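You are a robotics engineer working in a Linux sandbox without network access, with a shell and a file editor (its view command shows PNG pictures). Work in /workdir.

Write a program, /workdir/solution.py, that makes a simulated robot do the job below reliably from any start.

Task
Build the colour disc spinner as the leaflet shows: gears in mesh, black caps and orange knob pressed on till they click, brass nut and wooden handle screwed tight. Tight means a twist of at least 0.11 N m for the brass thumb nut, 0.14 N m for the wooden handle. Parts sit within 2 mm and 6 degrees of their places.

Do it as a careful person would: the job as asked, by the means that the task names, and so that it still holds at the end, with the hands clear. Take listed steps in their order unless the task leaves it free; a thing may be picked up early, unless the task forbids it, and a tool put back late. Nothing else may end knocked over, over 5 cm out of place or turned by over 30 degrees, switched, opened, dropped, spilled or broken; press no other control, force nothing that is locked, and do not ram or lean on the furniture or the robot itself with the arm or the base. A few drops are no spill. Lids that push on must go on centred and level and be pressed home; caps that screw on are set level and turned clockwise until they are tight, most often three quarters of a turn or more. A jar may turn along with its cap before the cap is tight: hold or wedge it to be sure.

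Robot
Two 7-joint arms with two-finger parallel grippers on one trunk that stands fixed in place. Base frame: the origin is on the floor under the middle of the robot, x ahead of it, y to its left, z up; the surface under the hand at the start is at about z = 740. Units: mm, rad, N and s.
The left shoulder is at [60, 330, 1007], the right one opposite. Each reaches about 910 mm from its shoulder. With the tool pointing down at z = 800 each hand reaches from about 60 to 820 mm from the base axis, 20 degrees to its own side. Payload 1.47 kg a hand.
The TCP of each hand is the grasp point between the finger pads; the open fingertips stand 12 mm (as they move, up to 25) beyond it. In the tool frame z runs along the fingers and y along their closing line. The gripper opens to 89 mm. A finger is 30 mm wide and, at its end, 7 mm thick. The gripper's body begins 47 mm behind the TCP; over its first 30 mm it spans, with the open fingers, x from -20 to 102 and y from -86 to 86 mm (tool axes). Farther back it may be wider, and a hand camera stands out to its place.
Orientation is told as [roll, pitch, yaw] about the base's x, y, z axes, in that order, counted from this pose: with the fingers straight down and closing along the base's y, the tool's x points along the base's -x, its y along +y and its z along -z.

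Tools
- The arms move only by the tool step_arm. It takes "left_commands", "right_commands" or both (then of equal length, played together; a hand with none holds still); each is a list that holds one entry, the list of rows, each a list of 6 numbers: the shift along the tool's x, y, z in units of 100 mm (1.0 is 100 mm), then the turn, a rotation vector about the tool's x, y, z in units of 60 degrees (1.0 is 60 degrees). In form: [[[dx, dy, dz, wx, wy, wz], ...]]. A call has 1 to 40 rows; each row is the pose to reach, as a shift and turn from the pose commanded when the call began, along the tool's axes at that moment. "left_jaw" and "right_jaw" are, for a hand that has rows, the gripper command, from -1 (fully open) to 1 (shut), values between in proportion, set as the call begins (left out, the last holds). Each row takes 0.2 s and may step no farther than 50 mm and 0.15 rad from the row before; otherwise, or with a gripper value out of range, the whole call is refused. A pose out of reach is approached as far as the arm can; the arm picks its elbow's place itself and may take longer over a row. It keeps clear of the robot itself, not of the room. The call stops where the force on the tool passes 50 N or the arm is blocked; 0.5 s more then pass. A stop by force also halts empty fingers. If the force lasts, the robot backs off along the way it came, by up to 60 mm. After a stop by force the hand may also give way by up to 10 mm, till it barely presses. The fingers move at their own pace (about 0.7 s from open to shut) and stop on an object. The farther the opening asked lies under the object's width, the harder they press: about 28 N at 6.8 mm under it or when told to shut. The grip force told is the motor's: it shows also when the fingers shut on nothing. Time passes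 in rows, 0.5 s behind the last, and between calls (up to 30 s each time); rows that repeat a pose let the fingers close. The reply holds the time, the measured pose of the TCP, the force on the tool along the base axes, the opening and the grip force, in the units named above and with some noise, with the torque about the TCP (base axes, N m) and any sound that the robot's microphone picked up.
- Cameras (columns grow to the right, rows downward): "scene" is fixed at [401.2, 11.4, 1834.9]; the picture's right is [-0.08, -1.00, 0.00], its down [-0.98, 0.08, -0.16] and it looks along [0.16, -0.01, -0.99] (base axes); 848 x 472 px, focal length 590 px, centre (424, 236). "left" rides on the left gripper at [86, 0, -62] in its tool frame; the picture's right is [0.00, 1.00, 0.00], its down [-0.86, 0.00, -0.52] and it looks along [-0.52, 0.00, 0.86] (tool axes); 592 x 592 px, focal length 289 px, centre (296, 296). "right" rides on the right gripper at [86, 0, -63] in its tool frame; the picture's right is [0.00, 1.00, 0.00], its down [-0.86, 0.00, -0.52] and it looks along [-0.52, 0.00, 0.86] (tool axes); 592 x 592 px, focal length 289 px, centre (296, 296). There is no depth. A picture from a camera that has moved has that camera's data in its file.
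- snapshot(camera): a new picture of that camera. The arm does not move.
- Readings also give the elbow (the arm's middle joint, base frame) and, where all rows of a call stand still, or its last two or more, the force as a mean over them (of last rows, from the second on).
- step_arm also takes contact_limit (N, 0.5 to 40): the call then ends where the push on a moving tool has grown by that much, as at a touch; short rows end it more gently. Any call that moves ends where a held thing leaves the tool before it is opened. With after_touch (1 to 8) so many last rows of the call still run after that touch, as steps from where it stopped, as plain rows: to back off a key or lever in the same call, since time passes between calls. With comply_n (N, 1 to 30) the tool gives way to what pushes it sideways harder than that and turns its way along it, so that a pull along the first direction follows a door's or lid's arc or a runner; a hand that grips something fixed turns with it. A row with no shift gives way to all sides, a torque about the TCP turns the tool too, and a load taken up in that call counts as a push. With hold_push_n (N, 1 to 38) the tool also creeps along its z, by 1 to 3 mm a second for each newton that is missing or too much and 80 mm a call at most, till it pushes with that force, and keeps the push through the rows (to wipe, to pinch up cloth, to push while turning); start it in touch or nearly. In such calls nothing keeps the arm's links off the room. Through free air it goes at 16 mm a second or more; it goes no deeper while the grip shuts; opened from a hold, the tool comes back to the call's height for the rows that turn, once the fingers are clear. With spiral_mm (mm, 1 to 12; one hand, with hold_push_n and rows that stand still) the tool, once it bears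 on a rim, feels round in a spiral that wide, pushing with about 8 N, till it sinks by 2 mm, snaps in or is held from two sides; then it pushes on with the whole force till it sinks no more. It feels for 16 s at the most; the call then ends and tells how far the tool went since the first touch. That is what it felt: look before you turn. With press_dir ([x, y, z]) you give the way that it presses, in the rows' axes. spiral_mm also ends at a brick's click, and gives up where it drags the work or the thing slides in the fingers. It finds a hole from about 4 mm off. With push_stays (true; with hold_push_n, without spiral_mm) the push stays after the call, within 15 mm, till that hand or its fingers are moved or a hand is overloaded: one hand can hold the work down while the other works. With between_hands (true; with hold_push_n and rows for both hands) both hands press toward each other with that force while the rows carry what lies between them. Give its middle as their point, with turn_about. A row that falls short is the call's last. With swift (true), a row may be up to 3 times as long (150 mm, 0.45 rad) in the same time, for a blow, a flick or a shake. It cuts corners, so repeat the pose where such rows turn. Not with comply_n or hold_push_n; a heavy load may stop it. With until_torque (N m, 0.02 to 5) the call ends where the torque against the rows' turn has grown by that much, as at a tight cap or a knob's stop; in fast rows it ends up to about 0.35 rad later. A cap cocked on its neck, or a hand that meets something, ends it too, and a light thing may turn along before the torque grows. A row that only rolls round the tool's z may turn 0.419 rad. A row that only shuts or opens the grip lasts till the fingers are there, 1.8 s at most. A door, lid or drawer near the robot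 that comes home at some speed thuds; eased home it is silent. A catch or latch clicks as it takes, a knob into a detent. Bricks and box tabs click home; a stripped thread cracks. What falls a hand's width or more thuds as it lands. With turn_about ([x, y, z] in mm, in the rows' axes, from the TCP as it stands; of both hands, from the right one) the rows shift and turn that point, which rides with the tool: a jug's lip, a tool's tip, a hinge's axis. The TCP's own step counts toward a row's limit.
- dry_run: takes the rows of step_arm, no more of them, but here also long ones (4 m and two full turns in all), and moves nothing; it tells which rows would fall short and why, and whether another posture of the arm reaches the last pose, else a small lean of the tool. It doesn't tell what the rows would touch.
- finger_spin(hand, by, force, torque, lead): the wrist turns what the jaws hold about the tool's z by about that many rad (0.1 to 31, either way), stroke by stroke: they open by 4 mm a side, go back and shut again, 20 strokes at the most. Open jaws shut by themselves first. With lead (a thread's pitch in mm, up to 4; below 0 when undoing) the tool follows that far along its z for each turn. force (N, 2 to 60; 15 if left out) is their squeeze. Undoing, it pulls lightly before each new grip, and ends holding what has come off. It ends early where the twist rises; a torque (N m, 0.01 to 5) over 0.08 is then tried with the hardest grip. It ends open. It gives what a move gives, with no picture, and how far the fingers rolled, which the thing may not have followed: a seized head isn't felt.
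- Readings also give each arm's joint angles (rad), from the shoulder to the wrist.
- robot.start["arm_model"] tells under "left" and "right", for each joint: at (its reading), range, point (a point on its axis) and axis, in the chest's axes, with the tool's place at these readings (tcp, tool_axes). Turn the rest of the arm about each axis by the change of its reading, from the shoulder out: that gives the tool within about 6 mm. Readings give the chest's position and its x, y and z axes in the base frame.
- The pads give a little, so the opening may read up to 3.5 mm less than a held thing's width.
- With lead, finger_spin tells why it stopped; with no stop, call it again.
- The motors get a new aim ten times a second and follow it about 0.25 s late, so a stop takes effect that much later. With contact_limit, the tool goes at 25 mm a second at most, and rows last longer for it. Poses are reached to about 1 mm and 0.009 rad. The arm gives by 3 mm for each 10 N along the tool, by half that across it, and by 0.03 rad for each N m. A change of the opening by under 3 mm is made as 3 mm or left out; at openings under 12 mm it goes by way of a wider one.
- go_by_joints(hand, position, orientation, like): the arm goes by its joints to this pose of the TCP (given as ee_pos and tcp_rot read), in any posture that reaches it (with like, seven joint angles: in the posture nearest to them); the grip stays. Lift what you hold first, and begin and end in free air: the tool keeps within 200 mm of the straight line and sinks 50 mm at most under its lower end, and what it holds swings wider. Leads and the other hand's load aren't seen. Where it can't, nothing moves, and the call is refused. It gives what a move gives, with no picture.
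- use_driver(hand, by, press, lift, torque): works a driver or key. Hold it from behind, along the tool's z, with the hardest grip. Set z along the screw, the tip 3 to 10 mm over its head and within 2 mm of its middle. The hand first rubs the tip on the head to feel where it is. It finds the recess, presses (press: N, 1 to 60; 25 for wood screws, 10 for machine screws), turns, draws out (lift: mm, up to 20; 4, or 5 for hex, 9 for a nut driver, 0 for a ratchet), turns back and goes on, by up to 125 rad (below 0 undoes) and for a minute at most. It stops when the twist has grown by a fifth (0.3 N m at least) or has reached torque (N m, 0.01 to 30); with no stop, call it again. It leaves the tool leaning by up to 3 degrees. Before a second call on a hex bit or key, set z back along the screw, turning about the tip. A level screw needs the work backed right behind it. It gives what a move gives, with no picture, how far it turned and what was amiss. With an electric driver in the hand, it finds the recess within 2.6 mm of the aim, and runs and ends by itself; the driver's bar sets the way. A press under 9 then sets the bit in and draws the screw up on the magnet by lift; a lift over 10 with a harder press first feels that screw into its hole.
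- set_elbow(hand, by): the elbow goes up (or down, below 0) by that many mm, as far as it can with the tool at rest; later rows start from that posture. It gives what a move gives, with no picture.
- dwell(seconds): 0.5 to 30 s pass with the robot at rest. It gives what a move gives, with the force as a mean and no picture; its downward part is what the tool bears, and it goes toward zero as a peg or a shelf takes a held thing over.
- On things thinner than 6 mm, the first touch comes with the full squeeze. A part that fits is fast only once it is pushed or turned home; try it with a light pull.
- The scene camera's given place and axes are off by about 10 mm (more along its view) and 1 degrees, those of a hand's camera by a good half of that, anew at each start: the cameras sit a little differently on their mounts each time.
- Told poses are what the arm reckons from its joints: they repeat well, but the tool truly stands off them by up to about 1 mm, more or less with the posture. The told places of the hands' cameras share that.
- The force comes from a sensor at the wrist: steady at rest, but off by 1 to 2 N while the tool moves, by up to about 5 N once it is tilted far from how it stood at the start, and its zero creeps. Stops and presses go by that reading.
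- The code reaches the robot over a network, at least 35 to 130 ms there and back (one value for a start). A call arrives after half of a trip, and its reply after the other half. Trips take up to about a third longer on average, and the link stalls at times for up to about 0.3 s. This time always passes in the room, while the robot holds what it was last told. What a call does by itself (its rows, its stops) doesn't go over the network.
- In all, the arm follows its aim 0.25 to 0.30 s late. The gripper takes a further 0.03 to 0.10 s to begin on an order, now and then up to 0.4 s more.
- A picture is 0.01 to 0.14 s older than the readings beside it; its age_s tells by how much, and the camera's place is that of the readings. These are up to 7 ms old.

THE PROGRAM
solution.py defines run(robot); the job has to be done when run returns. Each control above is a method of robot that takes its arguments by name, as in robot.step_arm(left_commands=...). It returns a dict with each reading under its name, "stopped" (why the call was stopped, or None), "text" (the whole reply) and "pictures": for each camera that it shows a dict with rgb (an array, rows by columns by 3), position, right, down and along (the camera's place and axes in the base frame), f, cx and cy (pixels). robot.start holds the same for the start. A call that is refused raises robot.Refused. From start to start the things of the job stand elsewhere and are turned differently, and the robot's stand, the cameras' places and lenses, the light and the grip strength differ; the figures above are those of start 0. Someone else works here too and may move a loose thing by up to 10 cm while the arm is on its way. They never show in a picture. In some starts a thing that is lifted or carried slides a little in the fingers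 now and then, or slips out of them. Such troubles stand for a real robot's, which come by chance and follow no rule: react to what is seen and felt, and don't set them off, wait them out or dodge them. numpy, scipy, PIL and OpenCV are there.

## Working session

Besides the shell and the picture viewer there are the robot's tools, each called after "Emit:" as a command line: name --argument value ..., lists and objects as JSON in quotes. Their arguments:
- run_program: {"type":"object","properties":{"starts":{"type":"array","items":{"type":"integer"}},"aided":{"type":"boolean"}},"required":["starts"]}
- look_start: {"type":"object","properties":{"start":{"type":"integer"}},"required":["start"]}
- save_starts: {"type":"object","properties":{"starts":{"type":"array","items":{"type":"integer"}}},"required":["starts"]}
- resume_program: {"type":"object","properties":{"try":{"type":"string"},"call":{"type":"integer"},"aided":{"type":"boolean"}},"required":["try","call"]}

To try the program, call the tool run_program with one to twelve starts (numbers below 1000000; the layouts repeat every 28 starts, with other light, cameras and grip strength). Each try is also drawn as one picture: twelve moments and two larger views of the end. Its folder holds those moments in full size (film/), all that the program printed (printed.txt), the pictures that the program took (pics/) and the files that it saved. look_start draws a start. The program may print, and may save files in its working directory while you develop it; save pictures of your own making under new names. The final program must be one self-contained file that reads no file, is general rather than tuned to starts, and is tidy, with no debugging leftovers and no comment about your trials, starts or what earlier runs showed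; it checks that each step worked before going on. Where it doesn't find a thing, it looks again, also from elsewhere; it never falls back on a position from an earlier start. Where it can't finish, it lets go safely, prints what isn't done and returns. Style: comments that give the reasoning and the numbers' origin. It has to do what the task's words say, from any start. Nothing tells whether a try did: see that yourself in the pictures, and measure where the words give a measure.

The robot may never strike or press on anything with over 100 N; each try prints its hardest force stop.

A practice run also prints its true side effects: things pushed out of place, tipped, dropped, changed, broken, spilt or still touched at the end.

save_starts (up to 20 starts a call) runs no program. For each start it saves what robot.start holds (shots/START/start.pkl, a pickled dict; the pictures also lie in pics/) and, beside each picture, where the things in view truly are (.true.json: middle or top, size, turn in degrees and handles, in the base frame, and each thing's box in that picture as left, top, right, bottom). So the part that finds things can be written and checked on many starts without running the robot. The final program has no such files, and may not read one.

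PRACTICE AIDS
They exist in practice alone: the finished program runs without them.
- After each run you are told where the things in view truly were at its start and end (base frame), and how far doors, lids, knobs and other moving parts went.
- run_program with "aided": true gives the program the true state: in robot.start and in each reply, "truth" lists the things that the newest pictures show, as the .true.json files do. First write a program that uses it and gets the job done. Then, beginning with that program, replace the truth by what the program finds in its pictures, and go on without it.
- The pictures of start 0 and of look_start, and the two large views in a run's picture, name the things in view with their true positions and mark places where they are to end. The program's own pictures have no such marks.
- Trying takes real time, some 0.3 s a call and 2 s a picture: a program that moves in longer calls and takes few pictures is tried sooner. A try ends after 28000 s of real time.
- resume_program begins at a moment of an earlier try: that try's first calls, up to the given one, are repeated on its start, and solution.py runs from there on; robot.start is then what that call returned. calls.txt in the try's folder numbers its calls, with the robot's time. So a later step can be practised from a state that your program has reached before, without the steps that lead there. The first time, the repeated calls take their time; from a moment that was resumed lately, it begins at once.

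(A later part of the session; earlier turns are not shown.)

```bash
cd /workdir && cat src/10_geometry.py src/20_camera.py src/30_shapes.py
```

```text
from contextlib import contextmanager, suppress
from functools import cache, cached_property, partial

import cv2
import numpy as np
from scipy import ndimage
from scipy.spatial.transform import Rotation

# ---------------------------------------------------------------------------------------------
# Geometry. Lengths are in mm; angles are in rad unless a name or a comment says degrees.
# ---------------------------------------------------------------------------------------------

X, Y, UP = np.eye(3)
DEG = np.pi / 180
TABLE = 740.0


def vec(*numbers):
    return np.array(numbers, float)


def norm(v):
    return np.linalg.norm(v, axis=-1)


def unit(v):
    return v / np.maximum(norm(v), 1e-12)[..., None]


def flat(v):
    return v * vec(1, 1, 0)


def at_height(p, z):
    return vec(p[0], p[1], z)


def heading(angle):
    """The level unit vector(s) at this angle about the vertical."""
    return np.stack([np.cos(angle), np.sin(angle), np.zeros_like(angle)], -1)


def bearing(v):
    return np.arctan2(v[1], v[0])


def wrap(angle, period=2 * np.pi):
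    return (angle + period / 2) % period - period / 2


def grid(spans, step):
    """All points of a grid that reaches spans = (x, y, z) to either side of zero."""
    ticks = [np.arange(-round(s / step), round(s / step) + 1) * step for s in spans]
    return np.stack(np.meshgrid(*ticks), -1).reshape(-1, 3)


def turn(rotation_vector):
    return cv2.Rodrigues(np.asarray(rotation_vector, float))[0]


def turn_vector(R):
    return Rotation.from_matrix(R).as_rotvec()


def angle_between(a, b):
    return np.arccos(np.clip(unit(a) @ unit(b), -1, 1))


def swing(a, b):
    """The rotation vector of the shortest turn that takes direction a to direction b."""
    axis = np.cross(a, b)
    if norm(axis) < 1e-9:
        axis = np.cross(a, X if abs(a[0]) < 0.9 else Y)
    return unit(axis) * angle_between(a, b)


class Pose:
    """A frame: its origin p and its axes, the columns of R."""

    def __init__(self, p, R=np.eye(3)):
        self.p, self.R = np.array(p, float), np.array(R, float)

    def __matmul__(self, other):
        if isinstance(other, Pose):
            return Pose(self @ other.p, self.R @ other.R)
        return np.asarray(other, float) @ self.R.T + self.p

    def inverse(self):
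        return Pose(-self.p @ self.R, self.R.T)

    def local(self, points):
        return (points - self.p) @ self.R

    def shifted(self, shift):
        return Pose(self.p + shift, self.R)

    def turned(self, rotation_vector, about=None):
        Q, about = turn(rotation_vector), self.p if about is None else about
        return Pose(about + Q @ (self.p - about), Q @ self.R)

    @property
    def axis(self):
        return self.R[:, 2]

    @property
    def yaw(self):
        return bearing(self.R[:, 0])

    @property
    def tilt(self):
        return angle_between(self.axis, UP)


# ---------------------------------------------------------------------------------------------
# The gripper's shape and the hand cameras
# ---------------------------------------------------------------------------------------------

WIDE = 88.8                      # the full opening
DOWN = np.diag([-1.0, 1.0, -1.0])  # tool axes at roll = pitch = yaw = 0
LOOK = 31.05 * DEG               # the camera's line of sight leans this far toward the fingers
MOUNT = Pose([86, 0, -62.5], np.array([[0, -np.cos(LOOK), -np.sin(LOOK)], [1, 0, 0],
                                       [0, -np.sin(LOOK), np.cos(LOOK)]]))


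def pad_end(gap):
    """How far the pads reach beyond the TCP. Each finger swings on 55 mm links, which gives the
    stated 12 mm (open) to 25 mm (nearly shut); the metal stands 0.8 mm beyond the pad."""
    return -30.67 + np.sqrt(55 ** 2 - (gap / 2 - 8.8) ** 2)


class Box:
    def __init__(self, low, high):
        self.low, self.high = np.minimum(low, high), np.maximum(low, high)

    def hides(self, eye, points):
        ray = points - eye + 1e-9
        a, b = (self.low - eye) / ray, (self.high - eye) / ray
        return np.maximum(np.minimum(a, b).max(-1), 0) < np.minimum(np.maximum(a, b).min(-1), 1)

    def distance(self, points):
        """Distance to the box, below 0 inside it."""
        d = np.maximum(self.low - points, points - self.high)
        return norm(np.maximum(d, 0)) + np.minimum(d.max(-1), 0)


class Drum:
    """An upright cylinder of radius r from z0 to z1, with its axis at (x, 0)."""

    def __init__(self, r, z0, z1, x=0.0):
        self.r, self.z0, self.z1, self.x = r, z0, z1, x

    def hides(self, eye, points, skin=0.15):
        ray, e = points - eye + 1e-9, eye[:2] - (self.x, 0)
        a, b = (ray[:, :2] ** 2).sum(1), ray[:, :2] @ e
        root = np.sqrt(np.maximum(b * b - a * (e @ e - (self.r - skin) ** 2), 0))
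        s, t = (self.z0 + skin - eye[2]) / ray[:, 2], (self.z1 - skin - eye[2]) / ray[:, 2]
        enter = np.maximum(np.maximum((-b - root) / a, np.minimum(s, t)), 0)
        return enter < np.minimum(np.minimum((-b + root) / a, np.maximum(s, t)), 1)

    def distance(self, points):
        d = np.stack([np.hypot(points[..., 0] - self.x, points[..., 1]) - self.r,
                      np.maximum(self.z0 - points[..., 2], points[..., 2] - self.z1)], -1)
        return norm(np.maximum(d, 0)) + np.minimum(d.max(-1), 0)


def gripper_boxes(gap):
    """The gripper in its own frame, as measured in the other hand's pictures. One stack of
    boxes: the finger, the rib on its back, its joint and its links for each side, then the body."""
    end, y = pad_end(gap) + 0.8, gap / 2
    side = np.array([[(-16, y, end), (16, y + 7.5, end - 36)],
                     [(-9, y + 7, end - 7), (9, y + 14, end - 36)],
                     [(-18, y, end - 36), (18, y + 26, end - 56)],
                     [(-18, min(y, 10), end - 50), (18, min(y + 50, 86), -47)]])
    corners = np.r_[side, side * (1, -1, 1), [[(-38, -50, -47), (38, 50, -160)]]]
    return Box(corners[:, 0], corners[:, 1])


class View:
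    """One picture of a hand's camera, with the tool's pose and opening when it was taken."""

    def __init__(self, picture, tool, gap, mount, gains=1.0):
        self.rgb = cv2.GaussianBlur(np.asarray(picture["rgb"], np.float32), (0, 0), 0.7)
        burnt = np.clip((self.rgb.min(2, keepdims=True) - 225) / 25, 0, 1)  # white has no cast
        self.rgb *= gains + (1 - gains) * burnt
        self.f, self.centre = picture["f"], vec(picture["cx"], picture["cy"]) - 0.5
        self.tool, self.gap, self.camera = tool, gap, tool @ mount
        self.gripper, self.tints = gripper_boxes(gap), {}

    def project(self, points):
        c = self.camera.local(points)
        return c[..., :2] / np.maximum(c[..., 2:], 1.0) * self.f + self.centre

    def rays(self, pixels):
        d = (np.asarray(pixels, float) - self.centre) / self.f
        return np.concatenate([d, np.ones_like(d[..., :1])], -1) @ self.camera.R.T

    def ground(self, pixels, z):
        """Where the pixels' rays meet the level plane at height z."""
        ray = self.rays(pixels)
        return self.camera.p + ray * ((z - self.camera.p[2]) / np.minimum(ray[..., 2:], -1e-3))

    def sample(self, pixels, image=None):
        image = self.rgb if image is None else image
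        spots = np.asarray(pixels, np.float32).reshape(-1, 2)
        count = len(spots)
        spots = np.resize(spots, (count // 512 + 1, 512, 2))    # remap wants them as a picture
        out = cv2.remap(image, spots, None, cv2.INTER_LINEAR, borderMode=cv2.BORDER_REPLICATE)
        return out.reshape((-1,) + image.shape[2:])[:count].reshape(pixels.shape[:-1]
                                                                    + image.shape[2:])

    def sees(self, points, margin=0.8):
        """Which points are in the picture and not behind the gripper."""
        ok = (np.abs(self.project(points) - self.centre) < self.centre - 4).all(-1)
        eye, local = self.tool.local(self.camera.p), self.tool.local(points)
        boxes = Box(self.gripper.low - margin, self.gripper.high + margin)
        return ok & ~boxes.hides(eye, local[:, None]).any(1)

    def across(self, points, tangents):
        """The pixels of edge points, the edges' normals in the picture, and how many pixels the
        points go along these normals per mm of shift in the room."""
        pixels = self.project(points)
        along = self.project(points + 0.01 * tangents) - pixels
        normals = unit(along[:, ::-1] * (1, -1))
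        c = self.camera.local(points)
        slope = np.c_[normals, -(normals * c[:, :2]).sum(1) / c[:, 2]] * self.f / c[:, 2:]
        return pixels, normals, slope @ self.camera.R.T

    def find_edges(self, pixels, normals, reach, brighter=False):
        """Looks along the normals for the colour step nearest to each pixel, up to reach pixels
        off. Gives its offset and its steepness (grey levels a pixel; 0 where there is none).
        With brighter, only steps from dark to bright count."""
        s = np.arange(-np.ceil(reach) - 1.5, np.ceil(reach) + 1.6, 0.5)
        line = self.sample(pixels[:, None] + normals[:, None] * s[:, None])
        step, s = line[:, 2:] - line[:, :-2], s[1:-1]
        slope = np.maximum(step.mean(-1), 0) if brighter else norm(step) / np.sqrt(3)
        middle = slope[:, 2:-2]
        peak = (middle >= slope[:, 1:-3]) & (middle >= slope[:, 3:-1])
        worth = peak * np.sqrt(middle) * np.exp(-0.5 * (s[2:-2] / reach) ** 2)
        rows, k = np.arange(len(pixels)), worth.argmax(1) + 2
        top = slope[rows, k]
        around = np.maximum(slope[rows[:, None], k[:, None] + np.arange(-2, 3)]
                            - 0.6 * top[:, None], 1e-6)
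        offset = s[k] + around @ np.arange(-1, 1.1, 0.5) / around.sum(1)
        return offset, top * (worth.max(1) > 0)

    @cached_property
    def open_pixels(self):
        """1 for the pixels that show the room, 0 for those that show the gripper."""
        size = len(self.rgb)
        pixels = np.stack(np.meshgrid(*[np.arange(1.5, size, 4)] * 2), -1).reshape(-1, 2)
        seen = self.sees(self.camera.p + 300 * self.rays(pixels), 1.5).reshape(size // 4, -1)
        return cv2.resize(seen.astype(np.float32), (size, size))

    @cached_property
    def edge_maps(self):
        return edge_maps(self.rgb).astype(np.float16)

    def indices(self, points, shifts):
        """The numbers of the pixels that show these points, one row for each shift of them."""
        c, s = np.float32(self.camera.local(points)).T, np.float32(shifts @ self.camera.R).T
        scale, size = np.float32(self.f) / np.maximum(c[2] + s[2, :, None], 1), len(self.rgb)
        u, v = (np.clip((c[i] + s[i, :, None]) * scale + np.float32(self.centre[i] + 0.5),
                        0, size - 1).astype(np.int32) for i in (0, 1))
        return v * size + u

    def edge_support(self, points, tangents, shifts):
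        """For each shift of these edge points, the sum of the edge maps under them."""
        normals = self.across(points, tangents)[1]
        channel = np.rint(np.arctan2(normals[:, 1], normals[:, 0]) * 8 / np.pi).astype(int) % 8
        return self.edge_maps.take(self.indices(points, shifts) * 8 + channel).sum(1, dtype=np.float32)

    def tint(self, colours):
        if repr(colours) not in self.tints:
            self.tints[repr(colours)] = likeness(self.rgb, colours)
        return self.tints[repr(colours)]


def clearness(slope):
    """0 for the steepness of a picture's grain (under 1.5 grey levels a pixel), 1 for an edge."""
    return np.clip((slope - 1.5) / 5, 0, 1)


def edge_maps(image):
    """For each pixel and each of 8 directions: whether an edge with that normal runs within
    about 1.5 pixels. Clutter, which has edges of all directions, counts for little."""
    gx, gy = (cv2.Sobel(image, cv2.CV_32F, *d, scale=1 / 8).reshape(*image.shape[:2], -1)
              for d in ((1, 0), (0, 1)))
    a, b = (gx * gx - gy * gy).mean(2), 2 * (gx * gy).mean(2)
    power, square = np.hypot(a, b) + 1e-6, np.ones((3, 3), np.uint8)
    ridge = clearness(np.sqrt(power)) * (power > 0.6 * cv2.dilate(power, square))
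    maps = [ridge * np.maximum((a * float(np.cos(t)) + b * float(np.sin(t))) / power, 0) ** 2
            for t in np.arange(8) * np.pi / 4]
    maps = np.stack([cv2.GaussianBlur(cv2.dilate(m, square), (0, 0), 0.8) for m in maps], -1)
    return maps - 0.7 * maps.mean(-1, keepdims=True)


def likeness(rgb, colours):
    """1 for pixels within one of these colour ranges, falling to 0 beyond them. A range is one of
    hue (degrees) and saturation or, with None for the hue, one of greys, by their brightness
    relative to the picture's median."""
    hue, saturation, value = cv2.split(cv2.cvtColor(np.float32(rgb), cv2.COLOR_RGB2HSV))

    def within(x, bounds, fade):
        return np.clip(1 - np.maximum(bounds[0] - x, x - bounds[1]) / fade, 0, 1)

    return np.float32(np.max([
        within(wrap(hue - np.mean(hues), 360) + np.mean(hues), hues, 6) * within(saturation, span, 0.2)
        if hues else within(saturation, (0, 0.1), 0.35) * within(value / np.median(value), span, 0.3)
        for hues, span in colours], 0))


def white_balance(pictures):
    """Gains that undo a camera's colour cast: they give the table top, which fills most of these
    pictures, the ratio of red, green and blue that it has on average over many cameras."""
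    rgb = np.float32(np.vstack([p["rgb"][::4, ::4] for p in pictures]))
    wood = rgb[(likeness(rgb, [((20, 32), (0.35, 0.55))]) > 0.5) & (rgb.max(2) < 250)]
    return np.float32(vec(1.35, 1, 0.72) / np.median(wood / wood[:, 1:2], 0))


def finger_edges(gap):
    """Straight edges of the dark fingers that stand against the room in the hand's own picture,
    in the tool frame: points, tangents and the directions away from the finger."""
    end, y = pad_end(gap), gap / 2
    lines = [((-14.92, y, end - 30), (-14.92, y, end - 7), (-1, -1, 0), 24),    # pad, far side
             ((-8, y, end - 0.05), (8, y, end - 0.05), (0, -1, 1), 16),         # pad, end
             ((14, y + 3, end + 0.51), (14, y + 5.3, end + 0.51), (1, 0, 1), 6),   # metal, end
             ((16, y + 6.61, end - 13), (16, y + 6.61, end - 6), (1, 1, 0), 10)]   # metal, outside
    if gap < 50:                 # the camera then looks at the finger's outer face instead
        lines.pop()
    rows = [np.r_[np.add(a, np.subtract(b, a) * t), unit(np.subtract(b, a)), out]
            for a, b, out, count in lines for t in np.linspace(0, 1, count)]
    both = np.r_[rows, rows * np.tile([1, -1, 1], 3)]
    return both[:, :3], both[:, 3:6], both[:, 6:]


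def calibrate(series):
    """Finds where a hand's camera really sits from its pictures of its own fingers. The told
    mount can be off by over 10 mm. Errors that remain vanish at the fingertips, where it counts.
    series: lists of (picture, tool, opening), each of one opening; its pictures are averaged to
    even out the room."""
    views = []
    for shots in series:
        same = [(p, g) for p, _, g in shots]
        picture = dict(same[0][0], rgb=np.mean([p["rgb"] for p, _ in same], 0))
        views.append(View(picture, Pose([0, 0, 0]), np.mean([g for _, g in same]), MOUNT))

    def outward(view):
        points, tangents, out = finger_edges(view.gap)
        pixels, normals, slope = view.across(points, tangents)
        sign = np.sign((slope * out).sum(1))[:, None]
        return points, pixels, normals * sign, slope * sign

    best = np.zeros(3)
    for span, step in ((24, 1.5), (1.5, 0.5)):        # coarse to fine over the camera's place
        shifts = best + grid([span] * 3, step)
        score = 0
        for view in views:
            points, _, normals, _ = outward(view)
            points, normals = points[::3], normals[::3] * step * 1.3
            grey = cv2.GaussianBlur(np.log(view.rgb.mean(2) + 20), (0, 0), step)
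            pixels = view.project(points - shifts[:, None])
            rise = view.sample(pixels + normals, grey) - view.sample(pixels - normals, grey)
            score = score + np.minimum(rise, 0.5).sum(1)
        best = shifts[np.argmax(score)]
    # Unknowns: shift, turn, and how far blur makes the bright side creep over an edge (pixels).
    mount, x = MOUNT.shifted(best), np.zeros(7)
    stiffness = np.diag(1 / vec(10, 10, 10, 0.006, 0.006, 0.006, 0.2) ** 2)
    for reach in (3, 2, 2, 1.5, 1.5):
        H, g = stiffness.copy(), -stiffness @ x
        for view in views:
            view.camera = mount
            points, pixels, normals, slope = outward(view)
            offset, strength = view.find_edges(pixels, normals, reach, brighter=True)
            offset -= x[6]
            J = np.c_[-slope, -np.cross(points - mount.p, slope), np.ones(len(points))]
            w = (strength > 3) / (0.4 ** 2 + (offset / reach * 1.5) ** 2)
            H, g = H + J.T @ (J * w[:, None]), g + J.T @ (w * offset)
        d = np.linalg.solve(H, g)
        mount, x = mount.shifted(d[:3]).turned(d[3:6]), x + d
    return mount


# ---------------------------------------------------------------------------------------------
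# The kit's shapes, and fitting their edges to pictures
# ---------------------------------------------------------------------------------------------

def circle(r, z, x=0.0, spacing=1.6):
    """Points and tangents (rows of 6) along a level circle."""
    a = np.linspace(0, 2 * np.pi, int(np.clip(2 * np.pi * r / spacing, 20, 120)), endpoint=False)
    return np.c_[r * heading(a) + vec(x, 0, z), heading(a + np.pi / 2)]


def line(a, b, spacing=1.6):
    """Points and tangents along a straight edge, short of its corners."""
    a, b = np.array(a, float), np.array(b, float)
    count = max(1, int(norm(b - a) / spacing))
    t = (np.arange(count)[:, None] + 1) / (count + 1)
    return np.c_[a + (b - a) * t, np.tile(unit(b - a), (count, 1))]


def rectangle(x, y, z, spacing=1.6):
    corners = [(x, y, z), (-x, y, z), (-x, -y, z), (x, -y, z)]
    return np.vstack([line(corners[i - 1], corners[i], spacing) for i in range(4)])


def teeth(count, z, flank, phase=0.0):
    """The outline of a gear's face. flank: (radius, half width) from a tooth's root to its tip;
    one tooth points along x (plus phase)."""
    root, half = flank[0]
    one = [line((r0, s * w0, z), (r1, s * w1, z), 1.3)
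           for (r0, w0), (r1, w1) in zip(flank, flank[1:]) for s in (1, -1)]
    a = np.pi / count
    one.append(np.r_[np.hypot(root, half) * heading(a) + z * UP, heading(a + np.pi / 2)][None])
    one = np.vstack(one).reshape(-1, 2, 3)
    return np.vstack([(one @ turn(UP * (phase + 2 * a * k)).T).reshape(-1, 6)
                      for k in range(count)])


class Shape:
    """A rigid part in its own frame: z up as it sits in the spinner, the origin in the middle of
    its underside. drums give outlines that depend on the line of sight; blocks only hide; a
    rounded rim shows only where it is the outline, on the side away from the eye."""

    def __init__(self, drums, creases, blocks=(), rim=np.zeros((0, 6))):
        self.drums, self.creases, self.solids = drums, np.vstack(creases), [*drums, *blocks]
        self.rim = rim
        self.hull = np.vstack([self.creases] + [circle(d.r, z, d.x) for d in self.solids if isinstance(d, Drum)
                                                for z in (d.z0, d.z1)])[:, :3]

    def edges(self, pose, view, others=()):
        """The edge points and tangents, in the room, that this view shows. others: (shape, pose)
        of things that may stand in front."""
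        eye = pose.local(view.camera.p)
        rows = [self.creases, self.rim[(self.rim[:, :2] * (eye - self.rim[:, :3])[:, :2]).sum(1) < 0]]
        for d in self.drums:
            away = np.hypot(eye[0] - d.x, eye[1])
            if away > d.r:
                for s in (1, -1):
                    a = np.arctan2(eye[1], eye[0] - d.x) + s * np.arccos(d.r / away)
                    foot = d.r * heading(a) + vec(d.x, 0, 0)
                    rows.append(line(foot + d.z0 * UP, foot + d.z1 * UP,
                                     1.6 * norm(eye) / max(away, 0.2 * norm(eye))))
        rows = np.vstack(rows)
        rows = rows[~self.hides(eye, rows[:, :3])]
        points, tangents = pose @ rows[:, :3], rows[:, 3:] @ pose.R.T
        ok = view.sees(points)
        for shape, place in others:
            ok &= ~shape.hides(place.local(view.camera.p), place.local(points))
        return points[ok], tangents[ok]

    def hides(self, eye, points):
        return np.any([solid.hides(eye, points) for solid in self.solids], 0)

    def distance(self, points):
        return np.min([solid.distance(points) for solid in self.solids], 0)


class Group:
    """Several shapes that are fitted as one. members: (shape, pose within the group)."""

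    def __init__(self, members):
        self.members = members

    def edges(self, pose, view, others=()):
        placed = [(shape, pose @ place) for shape, place in self.members]
        edges = [shape.edges(place, view, [*placed[:i], *placed[i + 1:], *others])
                 for i, (shape, place) in enumerate(placed)]
        return tuple(np.vstack(rows) for rows in zip(*edges))


class Fit:
    """A fitted pose. score is the share of the shape's edges that the pictures bear out, weakest
    that share on its worst side: the corner of a board can pass for half of a part, no more."""

    def __init__(self, pose, spokes=np.zeros((0, 3)), quality=np.zeros(0)):
        self.pose, self.score = pose, quality.sum() / (len(quality) + 10)
        sides = unit(flat(spokes)) @ heading(np.arange(8) * np.pi / 4).T > 0.6
        self.weakest = ((quality @ sides + 5 * self.score) / (sides.sum(0) + 5)).min()


def fit(shape, pose, views, spread, reaches=(3, 2, 1.5, 1), slack=0.5, others=(), frame=np.eye(3),
        pivot=vec(0, 0, 0)):
    """Moves a shape till its edges lie on those in the pictures (robust Gauss-Newton).
    spread: how far the pose may be off, as 3 shifts and 3 turns about the shape's point pivot,
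    along the axes of frame. slack: by how many pixels each picture may be off as a whole."""
    stiffness = 1 / np.r_[spread, np.full(2 * len(views), slack)] ** 2
    x = np.zeros(len(stiffness))
    for reach in (*reaches, None):
        rows, offsets, strengths, spokes = [], [], [], []
        for i, view in enumerate(views):
            points, tangents = shape.edges(pose, view, others)
            if len(points) < 5:
                continue
            pixels, normals, slope = view.across(points, tangents)
            offset, strength = view.find_edges(pixels + x[6 + 2 * i:8 + 2 * i], normals, reach or 1.5)
            J = np.zeros((len(points), len(x)))
            J[:, :6] = np.c_[slope @ frame, np.cross(points - pose @ pivot, slope) @ frame]
            J[:, 6 + 2 * i:8 + 2 * i] = normals
            rows.append(J), offsets.append(offset), strengths.append(strength)
            spokes.append(points - pose @ pivot)
        if not rows:
            return Fit(pose)
        J, offset = np.vstack(rows), np.concatenate(offsets)
        clear = clearness(np.concatenate(strengths))
        if reach is None:
            return Fit(pose, np.vstack(spokes), clear * np.exp(-(offset / 0.9) ** 2))
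        d = np.zeros(len(x))
        for scale in (reach, reach / 2, reach / 3):
            # Neighbouring points err alike, so each counts as if it were good to a pixel only.
            w = clear / (1 + ((offset - J @ d) / scale) ** 2) ** 2
            d = np.linalg.solve(J.T @ (J * w[:, None]) + np.diag(stiffness),
                                J.T @ (w * offset) - stiffness * x)
        x += d
        pose = pose.turned(frame @ d[3:6], pose @ pivot).shifted(frame @ d[:3])


CELLS = grid((11, 11, 0), 1)[:, :2]


def paint(shape, pose, shifts, views, colours, others=()):
    """For each shift of a shape: how well these colours fill its outline, and end there."""
    low, high = shape.hull.min(0), shape.hull.max(0)
    middle, cell = pose @ ((low + high) / 2), (high - low).max() / 15
    total, count = np.zeros(len(shifts)), 0.1
    for view in views:
        eye = view.camera.p
        points = middle + cell * CELLS @ np.linalg.svd([middle - eye])[2][1:]
        inside = shape.hides(pose.local(eye), pose.local(2 * points - eye))
        near = cv2.dilate(np.uint8(inside).reshape(23, 23), np.ones((5, 5), np.uint8)).ravel() > 0
        points, inside = points[near], inside[near]
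        seen = view.sample(view.project(points), view.open_pixels) > 0.5
        for other, place in others:       # they hide a cell if they hide what is well in front of it
            seen &= ~other.hides(place.local(eye), place.local(points + unit(eye - points) * 6 * cell))
        if (seen & inside).any() and (seen & ~inside).any():
            points, inside, weight = points[seen], inside[seen], seen.mean()
            shares = np.where(inside, 1 / inside.sum(), -1 / (~inside).sum())
            total += weight * (view.tint(colours).take(view.indices(points, shifts)) @ shares)
            count += weight
    return total / count


def search(shape, starts, shifts, views, keep=3, others=(), colours=None):
    """Tries each start pose at each shift against the pictures' edge maps and, if given, the
    colours. Gives the keep best poses (one for each start at most), for fit to go on from."""
    found = []
    for pose in starts:
        score, count = np.zeros(len(shifts)), 10
        for view in views:
            points, tangents = shape.edges(pose, view, others)
            stride = len(points) // 90 + 1
            if len(points) >= 5:
                score += view.edge_support(points[::stride], tangents[::stride], shifts)
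                count += len(points[::stride])
        score /= count
        if colours:
            score += paint(shape, pose, shifts, views, colours, others)
        found.append((score.max(), pose.shifted(shifts[score.argmax()])))
    return [pose for _, pose in sorted(found, key=lambda f: -f[0])[:keep]]
```

```bash
cd /workdir && cat src/35_kit.py src/40_find.py
```

```text
class Kind:
    """A kind of thing. Sizes were measured in close pictures; radii are as they appear there,
    about 0.15 mm under the true ones.
    colours:   the ranges that its paint shows (see likeness).
    footprint: half length, half width and corner radius of its outline from above.
    grip:      width of the section that the pads take, and from where to where it runs along z.
    period:    the turn about z after which it fits its place again; 0 if it is round.
    tilts:     the tilts (degrees) at which it rests on a flat top.
    props:     more tilts that it may have where an edge props it up."""

    def __init__(self, name, shape, height, colours, footprint, grip=(0, 0, 0), period=0.0,
                 tilts=(0,), props=(), bore=0.0):
        self.name, self.shape, self.height, self.middle = name, shape, height, UP * height / 2
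        self.colours, self.footprint, self.period, self.tilts = colours, footprint, period, tilts
        self.props, (self.grip_width, self.grip_from, self.grip_to) = props, grip
        self.bore = bore              # radius of a hole that is open at the underside alone


NEUTRAL, WOOD, BLUE = (None, (0, 9)), ((18, 50), (0.38, 1)), ((205, 240), (0.2, 1))


def tube(name, height, colour):
    creases = [circle(r, z) for r in (9.87, 5.0) for z in (0, height)]
    return Kind(name, Shape([Drum(9.87, 0, height)], creases), height, [colour], (10, 10, 10),
                (20, 0, height), tilts=(0, 90), props=(30, 60))


def plug(name, r, height, bevel, bore, colour, footprint):
    """A round part with a hole below and a bevelled top."""
    creases = [circle(r, 0), circle(bore, 0), circle(r - bevel, height)]
    shape = Shape([Drum(r, 0, height - bevel)], creases, [Drum(r - bevel, 1, height)],
                  circle(r, height - bevel))
    return Kind(name, shape, height, [colour], footprint, (round(2 * r), 0, height - bevel),
                tilts=(0, 90, 180), props=(40, 70, 110, 140), bore=bore)


def slab(name, x, y, height, colours, corner=0.0, blocks=()):
    shape = Shape([], [rectangle(x, y, height, 6)], [Box(vec(-x, -y, 0), vec(x, y, height - 0.3)), *blocks])
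    return Kind(name, shape, height, colours, (x, y, corner))


# The gears have module 3: a tooth's flank runs from 3.75 mm inside the pitch circle (1.5 mm of
# radius a tooth) to 2.5 mm outside it. The 12-tooth wheels have a gap on their x axis.
SMALL_FLANK = [(14.15, 1.9), (18, 1.9), (20.5, 0.7)]
CRANK = 32.0                     # the crank pin stands this far out on the red gear's x axis
WHITE = tube("short white spacer", 10, (None, (0.75, 9)))
GREY = tube("tall grey spacer", 20, (None, (0, 1.1)))
CAP = plug("black cap", 8.8, 14, 1.5, 3.05, (None, (0, 0.6)), (9, 9, 9))
KNOB = plug("orange knob", 7.85, 30, 1.8, 3.1, ((22, 30), (0.64, 1)), (15, 8, 2))
NUT = plug("brass nut", 12.8, 15, 2.0, 3.0, ((39, 52), (0.6, 1)), (13, 13, 13))
HANDLE = plug("wooden handle", 12.86, 75, 5.8, 4.05, ((31, 36), (0.38, 0.55)), (37, 13.5, 4))
YELLOW = Kind("yellow double gear", Shape(
    [Drum(9.85, 20, 30)],
    [circle(9.85, 30), circle(4.95, 30), teeth(24, 8, [(32.2, 2.75), (36, 1.87), (38.5, 0.8)]),
     teeth(12, 20, SMALL_FLANK, np.pi / 12)],
    [Drum(36, 0, 8), Drum(18, 8, 20)]),
    30, [((39, 56), (0.65, 1))], (36, 36, 36), (20, 20, 30), np.pi / 6, props=(12, 24))
CRANK_PIN = Shape([Drum(2.9, 8, 21, CRANK)], [circle(2, 22, CRANK)])
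RED = Kind("red crank gear", Shape(
    [Drum(11.85, 8, 20), *CRANK_PIN.drums],
    [circle(11.85, 20), circle(4.95, 20), teeth(30, 8, [(41.2, 2.65), (45, 1.8), (47.5, 0.7)])],
    [Drum(45, 0, 8)]),
    20, [((-6, 9), (0.45, 1))], (45, 45, 45), (24, 8, 20), np.pi / 15, props=(10, 20))
GREEN = Kind("green pinion", Shape(
    [Drum(12.8, 8, 47.5)],
    [circle(12.8, 47.5), circle(5.1, 62), rectangle(7.87, 7.87, 62), circle(5.1, 0),
     teeth(12, 8, SMALL_FLANK, np.pi / 12), teeth(12, 0, SMALL_FLANK, np.pi / 12)],
    [Drum(18, 0, 8), Box(vec(-7.7, -7.7, 40), vec(7.7, 7.7, 61.8))]),
    62, [((95, 140), (0.35, 1))], (18, 18, 18), (26, 8, 47.5), np.pi / 6, (0, 100.5), (20, 75, 90, 115))
DISC = Kind("rainbow disc", Shape(
    [Drum(16, 3, 13.6)], [circle(16, 13.6), circle(53.9, 3), rectangle(8.27, 8.27, 13.6)],
    [Drum(55, 0, 3)]),
    14, [((90, 320), (0.3, 1))], (54, 54, 54), (32, 3, 13.6), np.pi / 2, props=(8, 16))

# A gear turned by a tooth looks the same but for its second wheel, its square or its crank pin:
# the turn from tooth to tooth, and how many of these it takes till all is the same again.
TWINS = {YELLOW: (np.pi / 12, 2), GREEN: (np.pi / 6, 3), RED: (np.pi / 15, 30)}

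# In the order in which they are sought: a large part can hold a patch that passes for a small one.
KIT = [RED, DISC, YELLOW, GREEN, HANDLE, KNOB, NUT, CAP, CAP, GREY, WHITE, WHITE]

# The base's x runs from the stud to the long axle. Heights are over its underside.
PLATE = 22.0
STUD, AXLE1, AXLE2, AXLE3 = -122.0, -35.0, 28.0, 82.0
SHOULDER = {AXLE1: 63.0, AXLE2: 63.0, AXLE3: 95.0}      # where 10 mm of steel narrows to 6 mm
TOP = {STUD: 35.0, AXLE1: 72.5, AXLE2: 72.5, AXLE3: 106.0}
BASE = Kind("base", Shape(
    [Drum(3.87, PLATE, TOP[STUD] - 1, STUD)]
    + [Drum(4.85, PLATE, z, x) for x, z in SHOULDER.items()]
    + [Drum(2.82, z, TOP[x] - 1.5, x) for x, z in SHOULDER.items()],
    [rectangle(144.3, 59.4, PLATE, 5)] + [circle(4.85, z, x) for x, z in SHOULDER.items()],
    [Box(vec(-143, -58, 0), vec(143, 58, PLATE - 0.5))]),
    PLATE, [BLUE], (145, 60, 0))

# What else stands on the table. The cloth in the tray rises to 61 mm. The leaflet is a 420 mm
# wide roof whose printed side leans back by 20 degrees; it is sought by the strip along its foot.
BOARD = slab("board", 115, 110, 16, [((36, 60), (0.15, 0.36))])
TRAY = slab("tray", 149, 99, 25, [NEUTRAL, BLUE], 12, [Box(vec(-135, -80, 25), vec(135, 80, 62))])
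SHIRT = slab("shirt", 165, 109, 10, [((22, 34), (0.62, 1))])
LEAFLET = Kind("leaflet", Shape(
    [], [line((-210, 0, 0), (210, 0, 0), 6)] + [line((x, 0, 0), (x, 150, 0), 6) for x in (-210, 210)],
    [Box(vec(-210, 0, -0.3), vec(210, 282, -180))]), 0, [NEUTRAL], (210, 30, 0))
LEAFLET_FACE = Pose([0, -30, 0], turn(X * 70 * DEG))


# ---------------------------------------------------------------------------------------------
# Finding things
# ---------------------------------------------------------------------------------------------

class Plan:
    """The pictures redrawn from straight above, on the level plane at height z."""

    def __init__(self, views, middle, spans, step):
        self.step, self.layers = step, []
        x, y = (np.arange(-s, s + step, step) for s in spans)
        self.points = middle + np.stack(np.meshgrid(x, y, 0), -1)[:, :, 0]
        for view in views:
            pixels = view.project(self.points)
            self.layers.append((view, np.float32(pixels), view.sample(pixels, view.open_pixels)))
        self.cover = sum(seen for _, _, seen in self.layers) + 0.2
        self.edges = sum(edge_maps(view.sample(pixels)) * cv2.erode(seen, None)[..., None]
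                         for view, pixels, seen in self.layers) / self.cover[..., None]
        # The grey floor beyond the table looks like the tray or the leaflet, so leave it out.
        wood = cv2.erode(np.uint8(self.tint([WOOD]) > 0.4), np.ones((5, 5), np.uint8))
        self.on_table = np.zeros_like(wood)
        if wood.any():
            cv2.fillConvexPoly(self.on_table, cv2.convexHull(cv2.findNonZero(wood)), 1)

    def tint(self, colours):
        return sum(view.sample(pixels, view.tint(colours)) * seen
                   for view, pixels, seen in self.layers) / self.cover

    def spots(self, kind, count):
        """The likeliest places and yaws for a kind: its colour fills the footprint and ends
        there, and edges run along the footprint's rim."""
        tint = self.tint(kind.colours) * self.on_table
        a, b, corner = kind.footprint
        reach = int((np.hypot(a, b) + 8) / self.step) + 2
        cells = grid((reach, reach, 0), 1).reshape(2 * reach + 1, -1, 3) * self.step
        turns = 1 if a == corner else int(np.pi * np.hypot(a, b) / (2.5 * self.step))
        yaws, scores = np.arange(turns) * np.pi / turns, []
        core = Box(vec(corner - a, corner - b, -1e3), vec(a - corner, b - corner, 1e3))
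        for yaw in yaws:
            d = core.distance(cells @ turn(UP * yaw)) - corner
            inside, outside, rim = d < -1, (d > 2) & (d < 10), np.abs(d + 0.01) < self.step / 2
            score = cv2.filter2D(tint, -1, inside / inside.sum() - outside / outside.sum())
            channel = np.rint(np.arctan2(*np.gradient(d)) * 8 / np.pi) % 8
            for k in range(8):
                share = (rim & (channel == k)) / rim.sum()
                if share.sum() > 0.04:
                    score += cv2.filter2D(self.edges[..., k], -1, share)
            scores.append(score)
        best, yaw = np.max(scores, 0), yaws[np.argmax(scores, 0)]
        peaks = (best == ndimage.maximum_filter(best, int(2 * b / self.step) | 1)) & (self.on_table > 0)
        order = np.argsort(-best[peaks])[:count]
        return list(zip(self.points[peaks][order], yaw[peaks][order]))


class Thing:
    """Something on the table or on the base, where it was last seen."""

    def __init__(self, kind, pose, score=1.0, propped=False):
        self.kind, self.pose, self.score, self.propped = kind, pose, score, propped
        self.mounted = False

    @property
    def middle(self):
        return self.pose @ self.kind.middle

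    def distance(self, points):
        return self.kind.shape.distance(self.pose.local(points))

    def outside(self, spot):
        """How far a spot lies outside the thing as seen from above; below 0 inside it."""
        if self.kind.grip_width or self.kind is LEAFLET:
            return self.distance(at_height(spot, TABLE) + np.arange(0, 40, 1.5)[:, None] * UP).min()
        return (np.abs(self.pose.local(spot)[:2]) - self.kind.footprint[:2]).max()


def in_front(things, centre, reach=150):
    """(shape, pose) of the things near enough to a place to hide a part there."""
    return [(t.kind.shape, t.pose) for t in things if t.distance(centre) < reach]


def find_flat(kind, plan, views, others):
    """Finds a large thing that stands flat on the table, or None."""
    for spot, yaw in plan.spots(kind, 6):
        if kind is LEAFLET and abs(np.sin(yaw)) < 0.7:              # it is set up to be read
            continue
        if all(t.distance(at_height(spot, TABLE + 5)) > 20 for t in others):
            quarters = range(0, 4, 1 if kind is BOARD else 2)       # its outline leaves these open
            poses = [Pose(at_height(spot, TABLE), turn(UP * (yaw + k * np.pi / 2))) for k in quarters]
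            return max((settle(kind, p @ LEAFLET_FACE if kind is LEAFLET else p, views, 10)
                        for p in poses), key=lambda t: t.score)
    return None


def settle(kind, pose, views, reach, others=()):
    """Fits a thing that can only slide and turn on the table, up to reach mm off this pose."""
    starts = [pose.turned(UP * a) for a in np.arange(-reach, reach + 1, 2.5) / 200]
    pose = search(kind.shape, starts, grid((reach, reach, 0), 1.5), views, 1, others)[0]
    result = fit(kind.shape, pose, views, [3, 3, 0.01, 1e-4, 1e-4, 0.05], others=others,
                 slack=0.5 if len(views) > 1 else 0.1)
    return Thing(kind, result.pose, result.score)


def tilted_poses(kind, tilt, along=None):
    """Axes with this tilt, so closely spaced that one of them is within about 2 mm of any other.
    along: the heading of the part's axis, either way, if that is known."""
    size = max(kind.height / 2, kind.footprint[0])
    count = max(1, round(2 * np.pi * np.sin(tilt) * size / 4))
    spins = np.linspace(0, kind.period, 4 if kind is DISC else 3, False) if kind.period else [0]
    return [turn(heading(azimuth + np.pi / 2) * tilt) @ turn(UP * spin)
            for azimuth in np.arange(count) * 2 * np.pi / count for spin in spins
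            if along is None or count == 1 or abs(wrap(azimuth - along, np.pi)) < 20 * DEG]


def refine(kind, pose, views, others, propped):
    """Fits a loose part that is within about 3 mm of this pose. On a flat top it can only slide,
    turn and roll."""
    roll = 0.15 if pose.tilt > 1 else 0.015
    spread = [3, 3, 3, 0.15, 0.15, 0.15] if propped else [3, 3, 0.4, roll, 0.015, 0.15]
    zoom = 280 / min(norm(v.camera.p - pose.p) for v in views)      # pixels a mm
    result = fit(kind.shape, pose, views, spread, (3 * zoom, 2 * zoom, 2, 1.5, 1), others=others, pivot=kind.middle,
                 frame=turn(UP * bearing(pose.axis)), slack=0.5 if len(views) > 1 else 0.1)
    edges = (result.score + result.weakest) / 2
    fill = paint(kind.shape, result.pose, np.zeros((1, 3)), views, kind.colours, others)[0]
    return Thing(kind, result.pose, (edges + fill) / 2 - 0.03 * propped, propped)


def crank_streak(pose, views, others):
    """How much of the crank pin shows, for the red gear at this pose. The steel mirrors the red,
    so it is only a streak on the even face: rows of points across it differ from their ends, by
    0.15 or more in the logarithm. Only rows that have that face behind them count."""
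    sideways, total, count = np.linspace(-1, 1, 9)[:, None], 0.0, 5.0
    for view in views:
        eye, axis = pose.local(view.camera.p), vec(CRANK, 0, 0) + np.arange(7.5, 24)[:, None] * UP
        points = (axis[:, None] + 4.6 * sideways * unit(np.cross(UP, axis[0] - eye))).reshape(-1, 3)
        behind = norm(flat(eye + (points - eye) * (8 - eye[2]) / (points[:, 2:] - eye[2])))
        ok = (behind > 13) & (behind < 40.5) & ~RED.shape.drums[0].hides(eye, points, -1.5)
        ok &= view.sees(pose @ points)
        for shape, place in others:
            ok &= ~shape.hides(place.local(view.camera.p), place.local(pose @ points))
        rows = np.log(view.sample(view.project(pose @ points)) + 20).reshape(len(axis), 9, 3)
        rows = rows[ok.reshape(-1, 9).all(1)]
        even = (rows[:, :1] * (1 - sideways) + rows[:, -1:] * (1 + sideways)) / 2
        streak = norm(rows - even)[:, 2:-2].max(1) - norm(rows[:, 0] - rows[:, -1]) / 2
        total, count = total + np.clip(streak / 0.4, 0, 1).sum(), count + len(rows)
    return total / count


def find_crank(pose, views, others):
    """Of the 30 turns of the red gear that fit its teeth, the one that also fits its crank pin.
    None if the pin isn't to be seen."""
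    poses = [pose.turned(pose.axis * k * RED.period) for k in range(30)]
    streaks = [crank_streak(p, views, others) for p in poses]
    likely = [(streak + fit(CRANK_PIN, p, views, np.ones(6), (), others=others).score, k)
              for k, (p, streak) in enumerate(zip(poses, streaks)) if streak > 0.25]
    return poses[max(likely)[1]] if likely else None


def untwin(kind, pose, views, others):
    """Of the turns of a gear that fit its teeth, the one that also fits the rest of it. Where the
    pictures don't tell, it stays as it is."""
    if kind is RED:
        return find_crank(pose, views, others) or pose
    pitch, count = TWINS.get(kind, (0, 1))
    poses = [pose.turned(pose.axis * k * pitch) for k in range(count)]
    scores = [fit(kind.shape, p, views, np.ones(6), (), others=others).score for p in poses]
    return poses[np.argmax(scores)] if max(scores) > scores[0] + 0.005 else pose


def locate(kind, spot, views, things, along=None):
    """The best pose of a loose part near a spot, of all the ways in which it can lie there."""
    views = sorted((v for v in views if v.sees(spot[None], -5)[0]),
                   key=lambda v: norm(v.camera.p - spot))[:4]
    if not views:
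        return Thing(kind, Pose(spot), 0.0)
    size = max(kind.height / 2, kind.footprint[0])
    others, shifts = in_front(things, spot, size + 30), grid([18 if kind.height > 25 else 10] * 2 + [0], 2)
    tops = [t for t in things if t.kind in (BOARD, BASE, SHIRT) and t.outside(spot) < 15]
    levels = [t.pose.p[2] + t.kind.height for t in tops] + [TABLE] * all(
        t.kind is SHIRT or t.outside(spot) > -15 for t in tops)
    ways = [(tilt, level, False) for tilt in kind.tilts for level in levels]
    if any(abs(t.outside(spot)) < size + 5 for t in things):
        ways += [(tilt, min(levels) + rise, True) for tilt in kind.props for rise in (0, 5)]
    found = []
    for tilt, level, propped in ways:
        starts = [Pose(at_height(spot - R @ kind.middle, level - (kind.shape.hull @ R[2]).min()), R)
                  for R in tilted_poses(kind, tilt * DEG, along)]
        for pose in search(kind.shape, starts, shifts, views, 2, others, kind.colours):
            part = refine(kind, pose, views, others, propped)
            # It can neither stick in another thing nor hang in the air beside its support.
            sunk = -min([0] + [t.distance(part.pose @ kind.shape.hull).min() for t in things
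                               if t.kind is not SHIRT and t.distance(spot) < 2 * size])
            afloat = level > TABLE + 6 and min(t.outside(part.middle) for t in tops) > 2
            part.score -= 0.04 * max(sunk - 2, 0) + 0.2 * afloat
            found.append(part)
    return max(found, key=lambda t: t.score)


def find_parts(kinds, views, things, refuted, least=0.36):
    """Seeks loose parts of these kinds all over the table, leaving out what is already known.
    Parts score from 0.4 up, look-alikes under that. refuted: finds that a close look didn't bear
    out; they come last."""
    plan, found = Plan(views, vec(560, 0, TABLE + 18), (360, 700), 2), []
    for kind in dict.fromkeys(kinds):
        known, tried = things + found, []
        spots = [(spot, yaw) for spot, yaw in plan.spots(kind, 60)
                 if all(t.outside(spot) > 1 for t in known if t.kind not in (BOARD, SHIRT, BASE))]
        for spot, yaw in spots[:8 + len(refuted)]:
            part = locate(kind, spot, views, known, yaw if kind is HANDLE else None)
            part.score -= sum(0.15 for t in refuted
                              if t.kind is kind and norm(t.middle - part.middle) < 15)
            twins = [t for t in tried if norm(t.middle - part.middle) < 12]
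            if all(t.score < part.score for t in twins):
                tried = [t for t in tried if t not in twins] + [part]
            if sum(t.score > 0.52 for t in tried) >= kinds.count(kind):
                break
        tried.sort(key=lambda t: -t.score)
        found += [t for t in tried[:kinds.count(kind)] if t.score > least]
    return found


def find_flat_things(kinds, views, known):
    """The base and the other large things on the table, as far as the pictures show them."""
    high, low = (Plan(views, vec(600, 0, TABLE + z), (400, 840), 4) for z in (20, 2))
    things = []
    for kind in kinds:
        thing = find_flat(kind, low if kind in (LEAFLET, SHIRT) else high, views, known + things)
        if thing and thing.score > (0.15 if kind is SHIRT else 0.3):    # the shirt's edges are soft
            things.append(thing)
    return things
```

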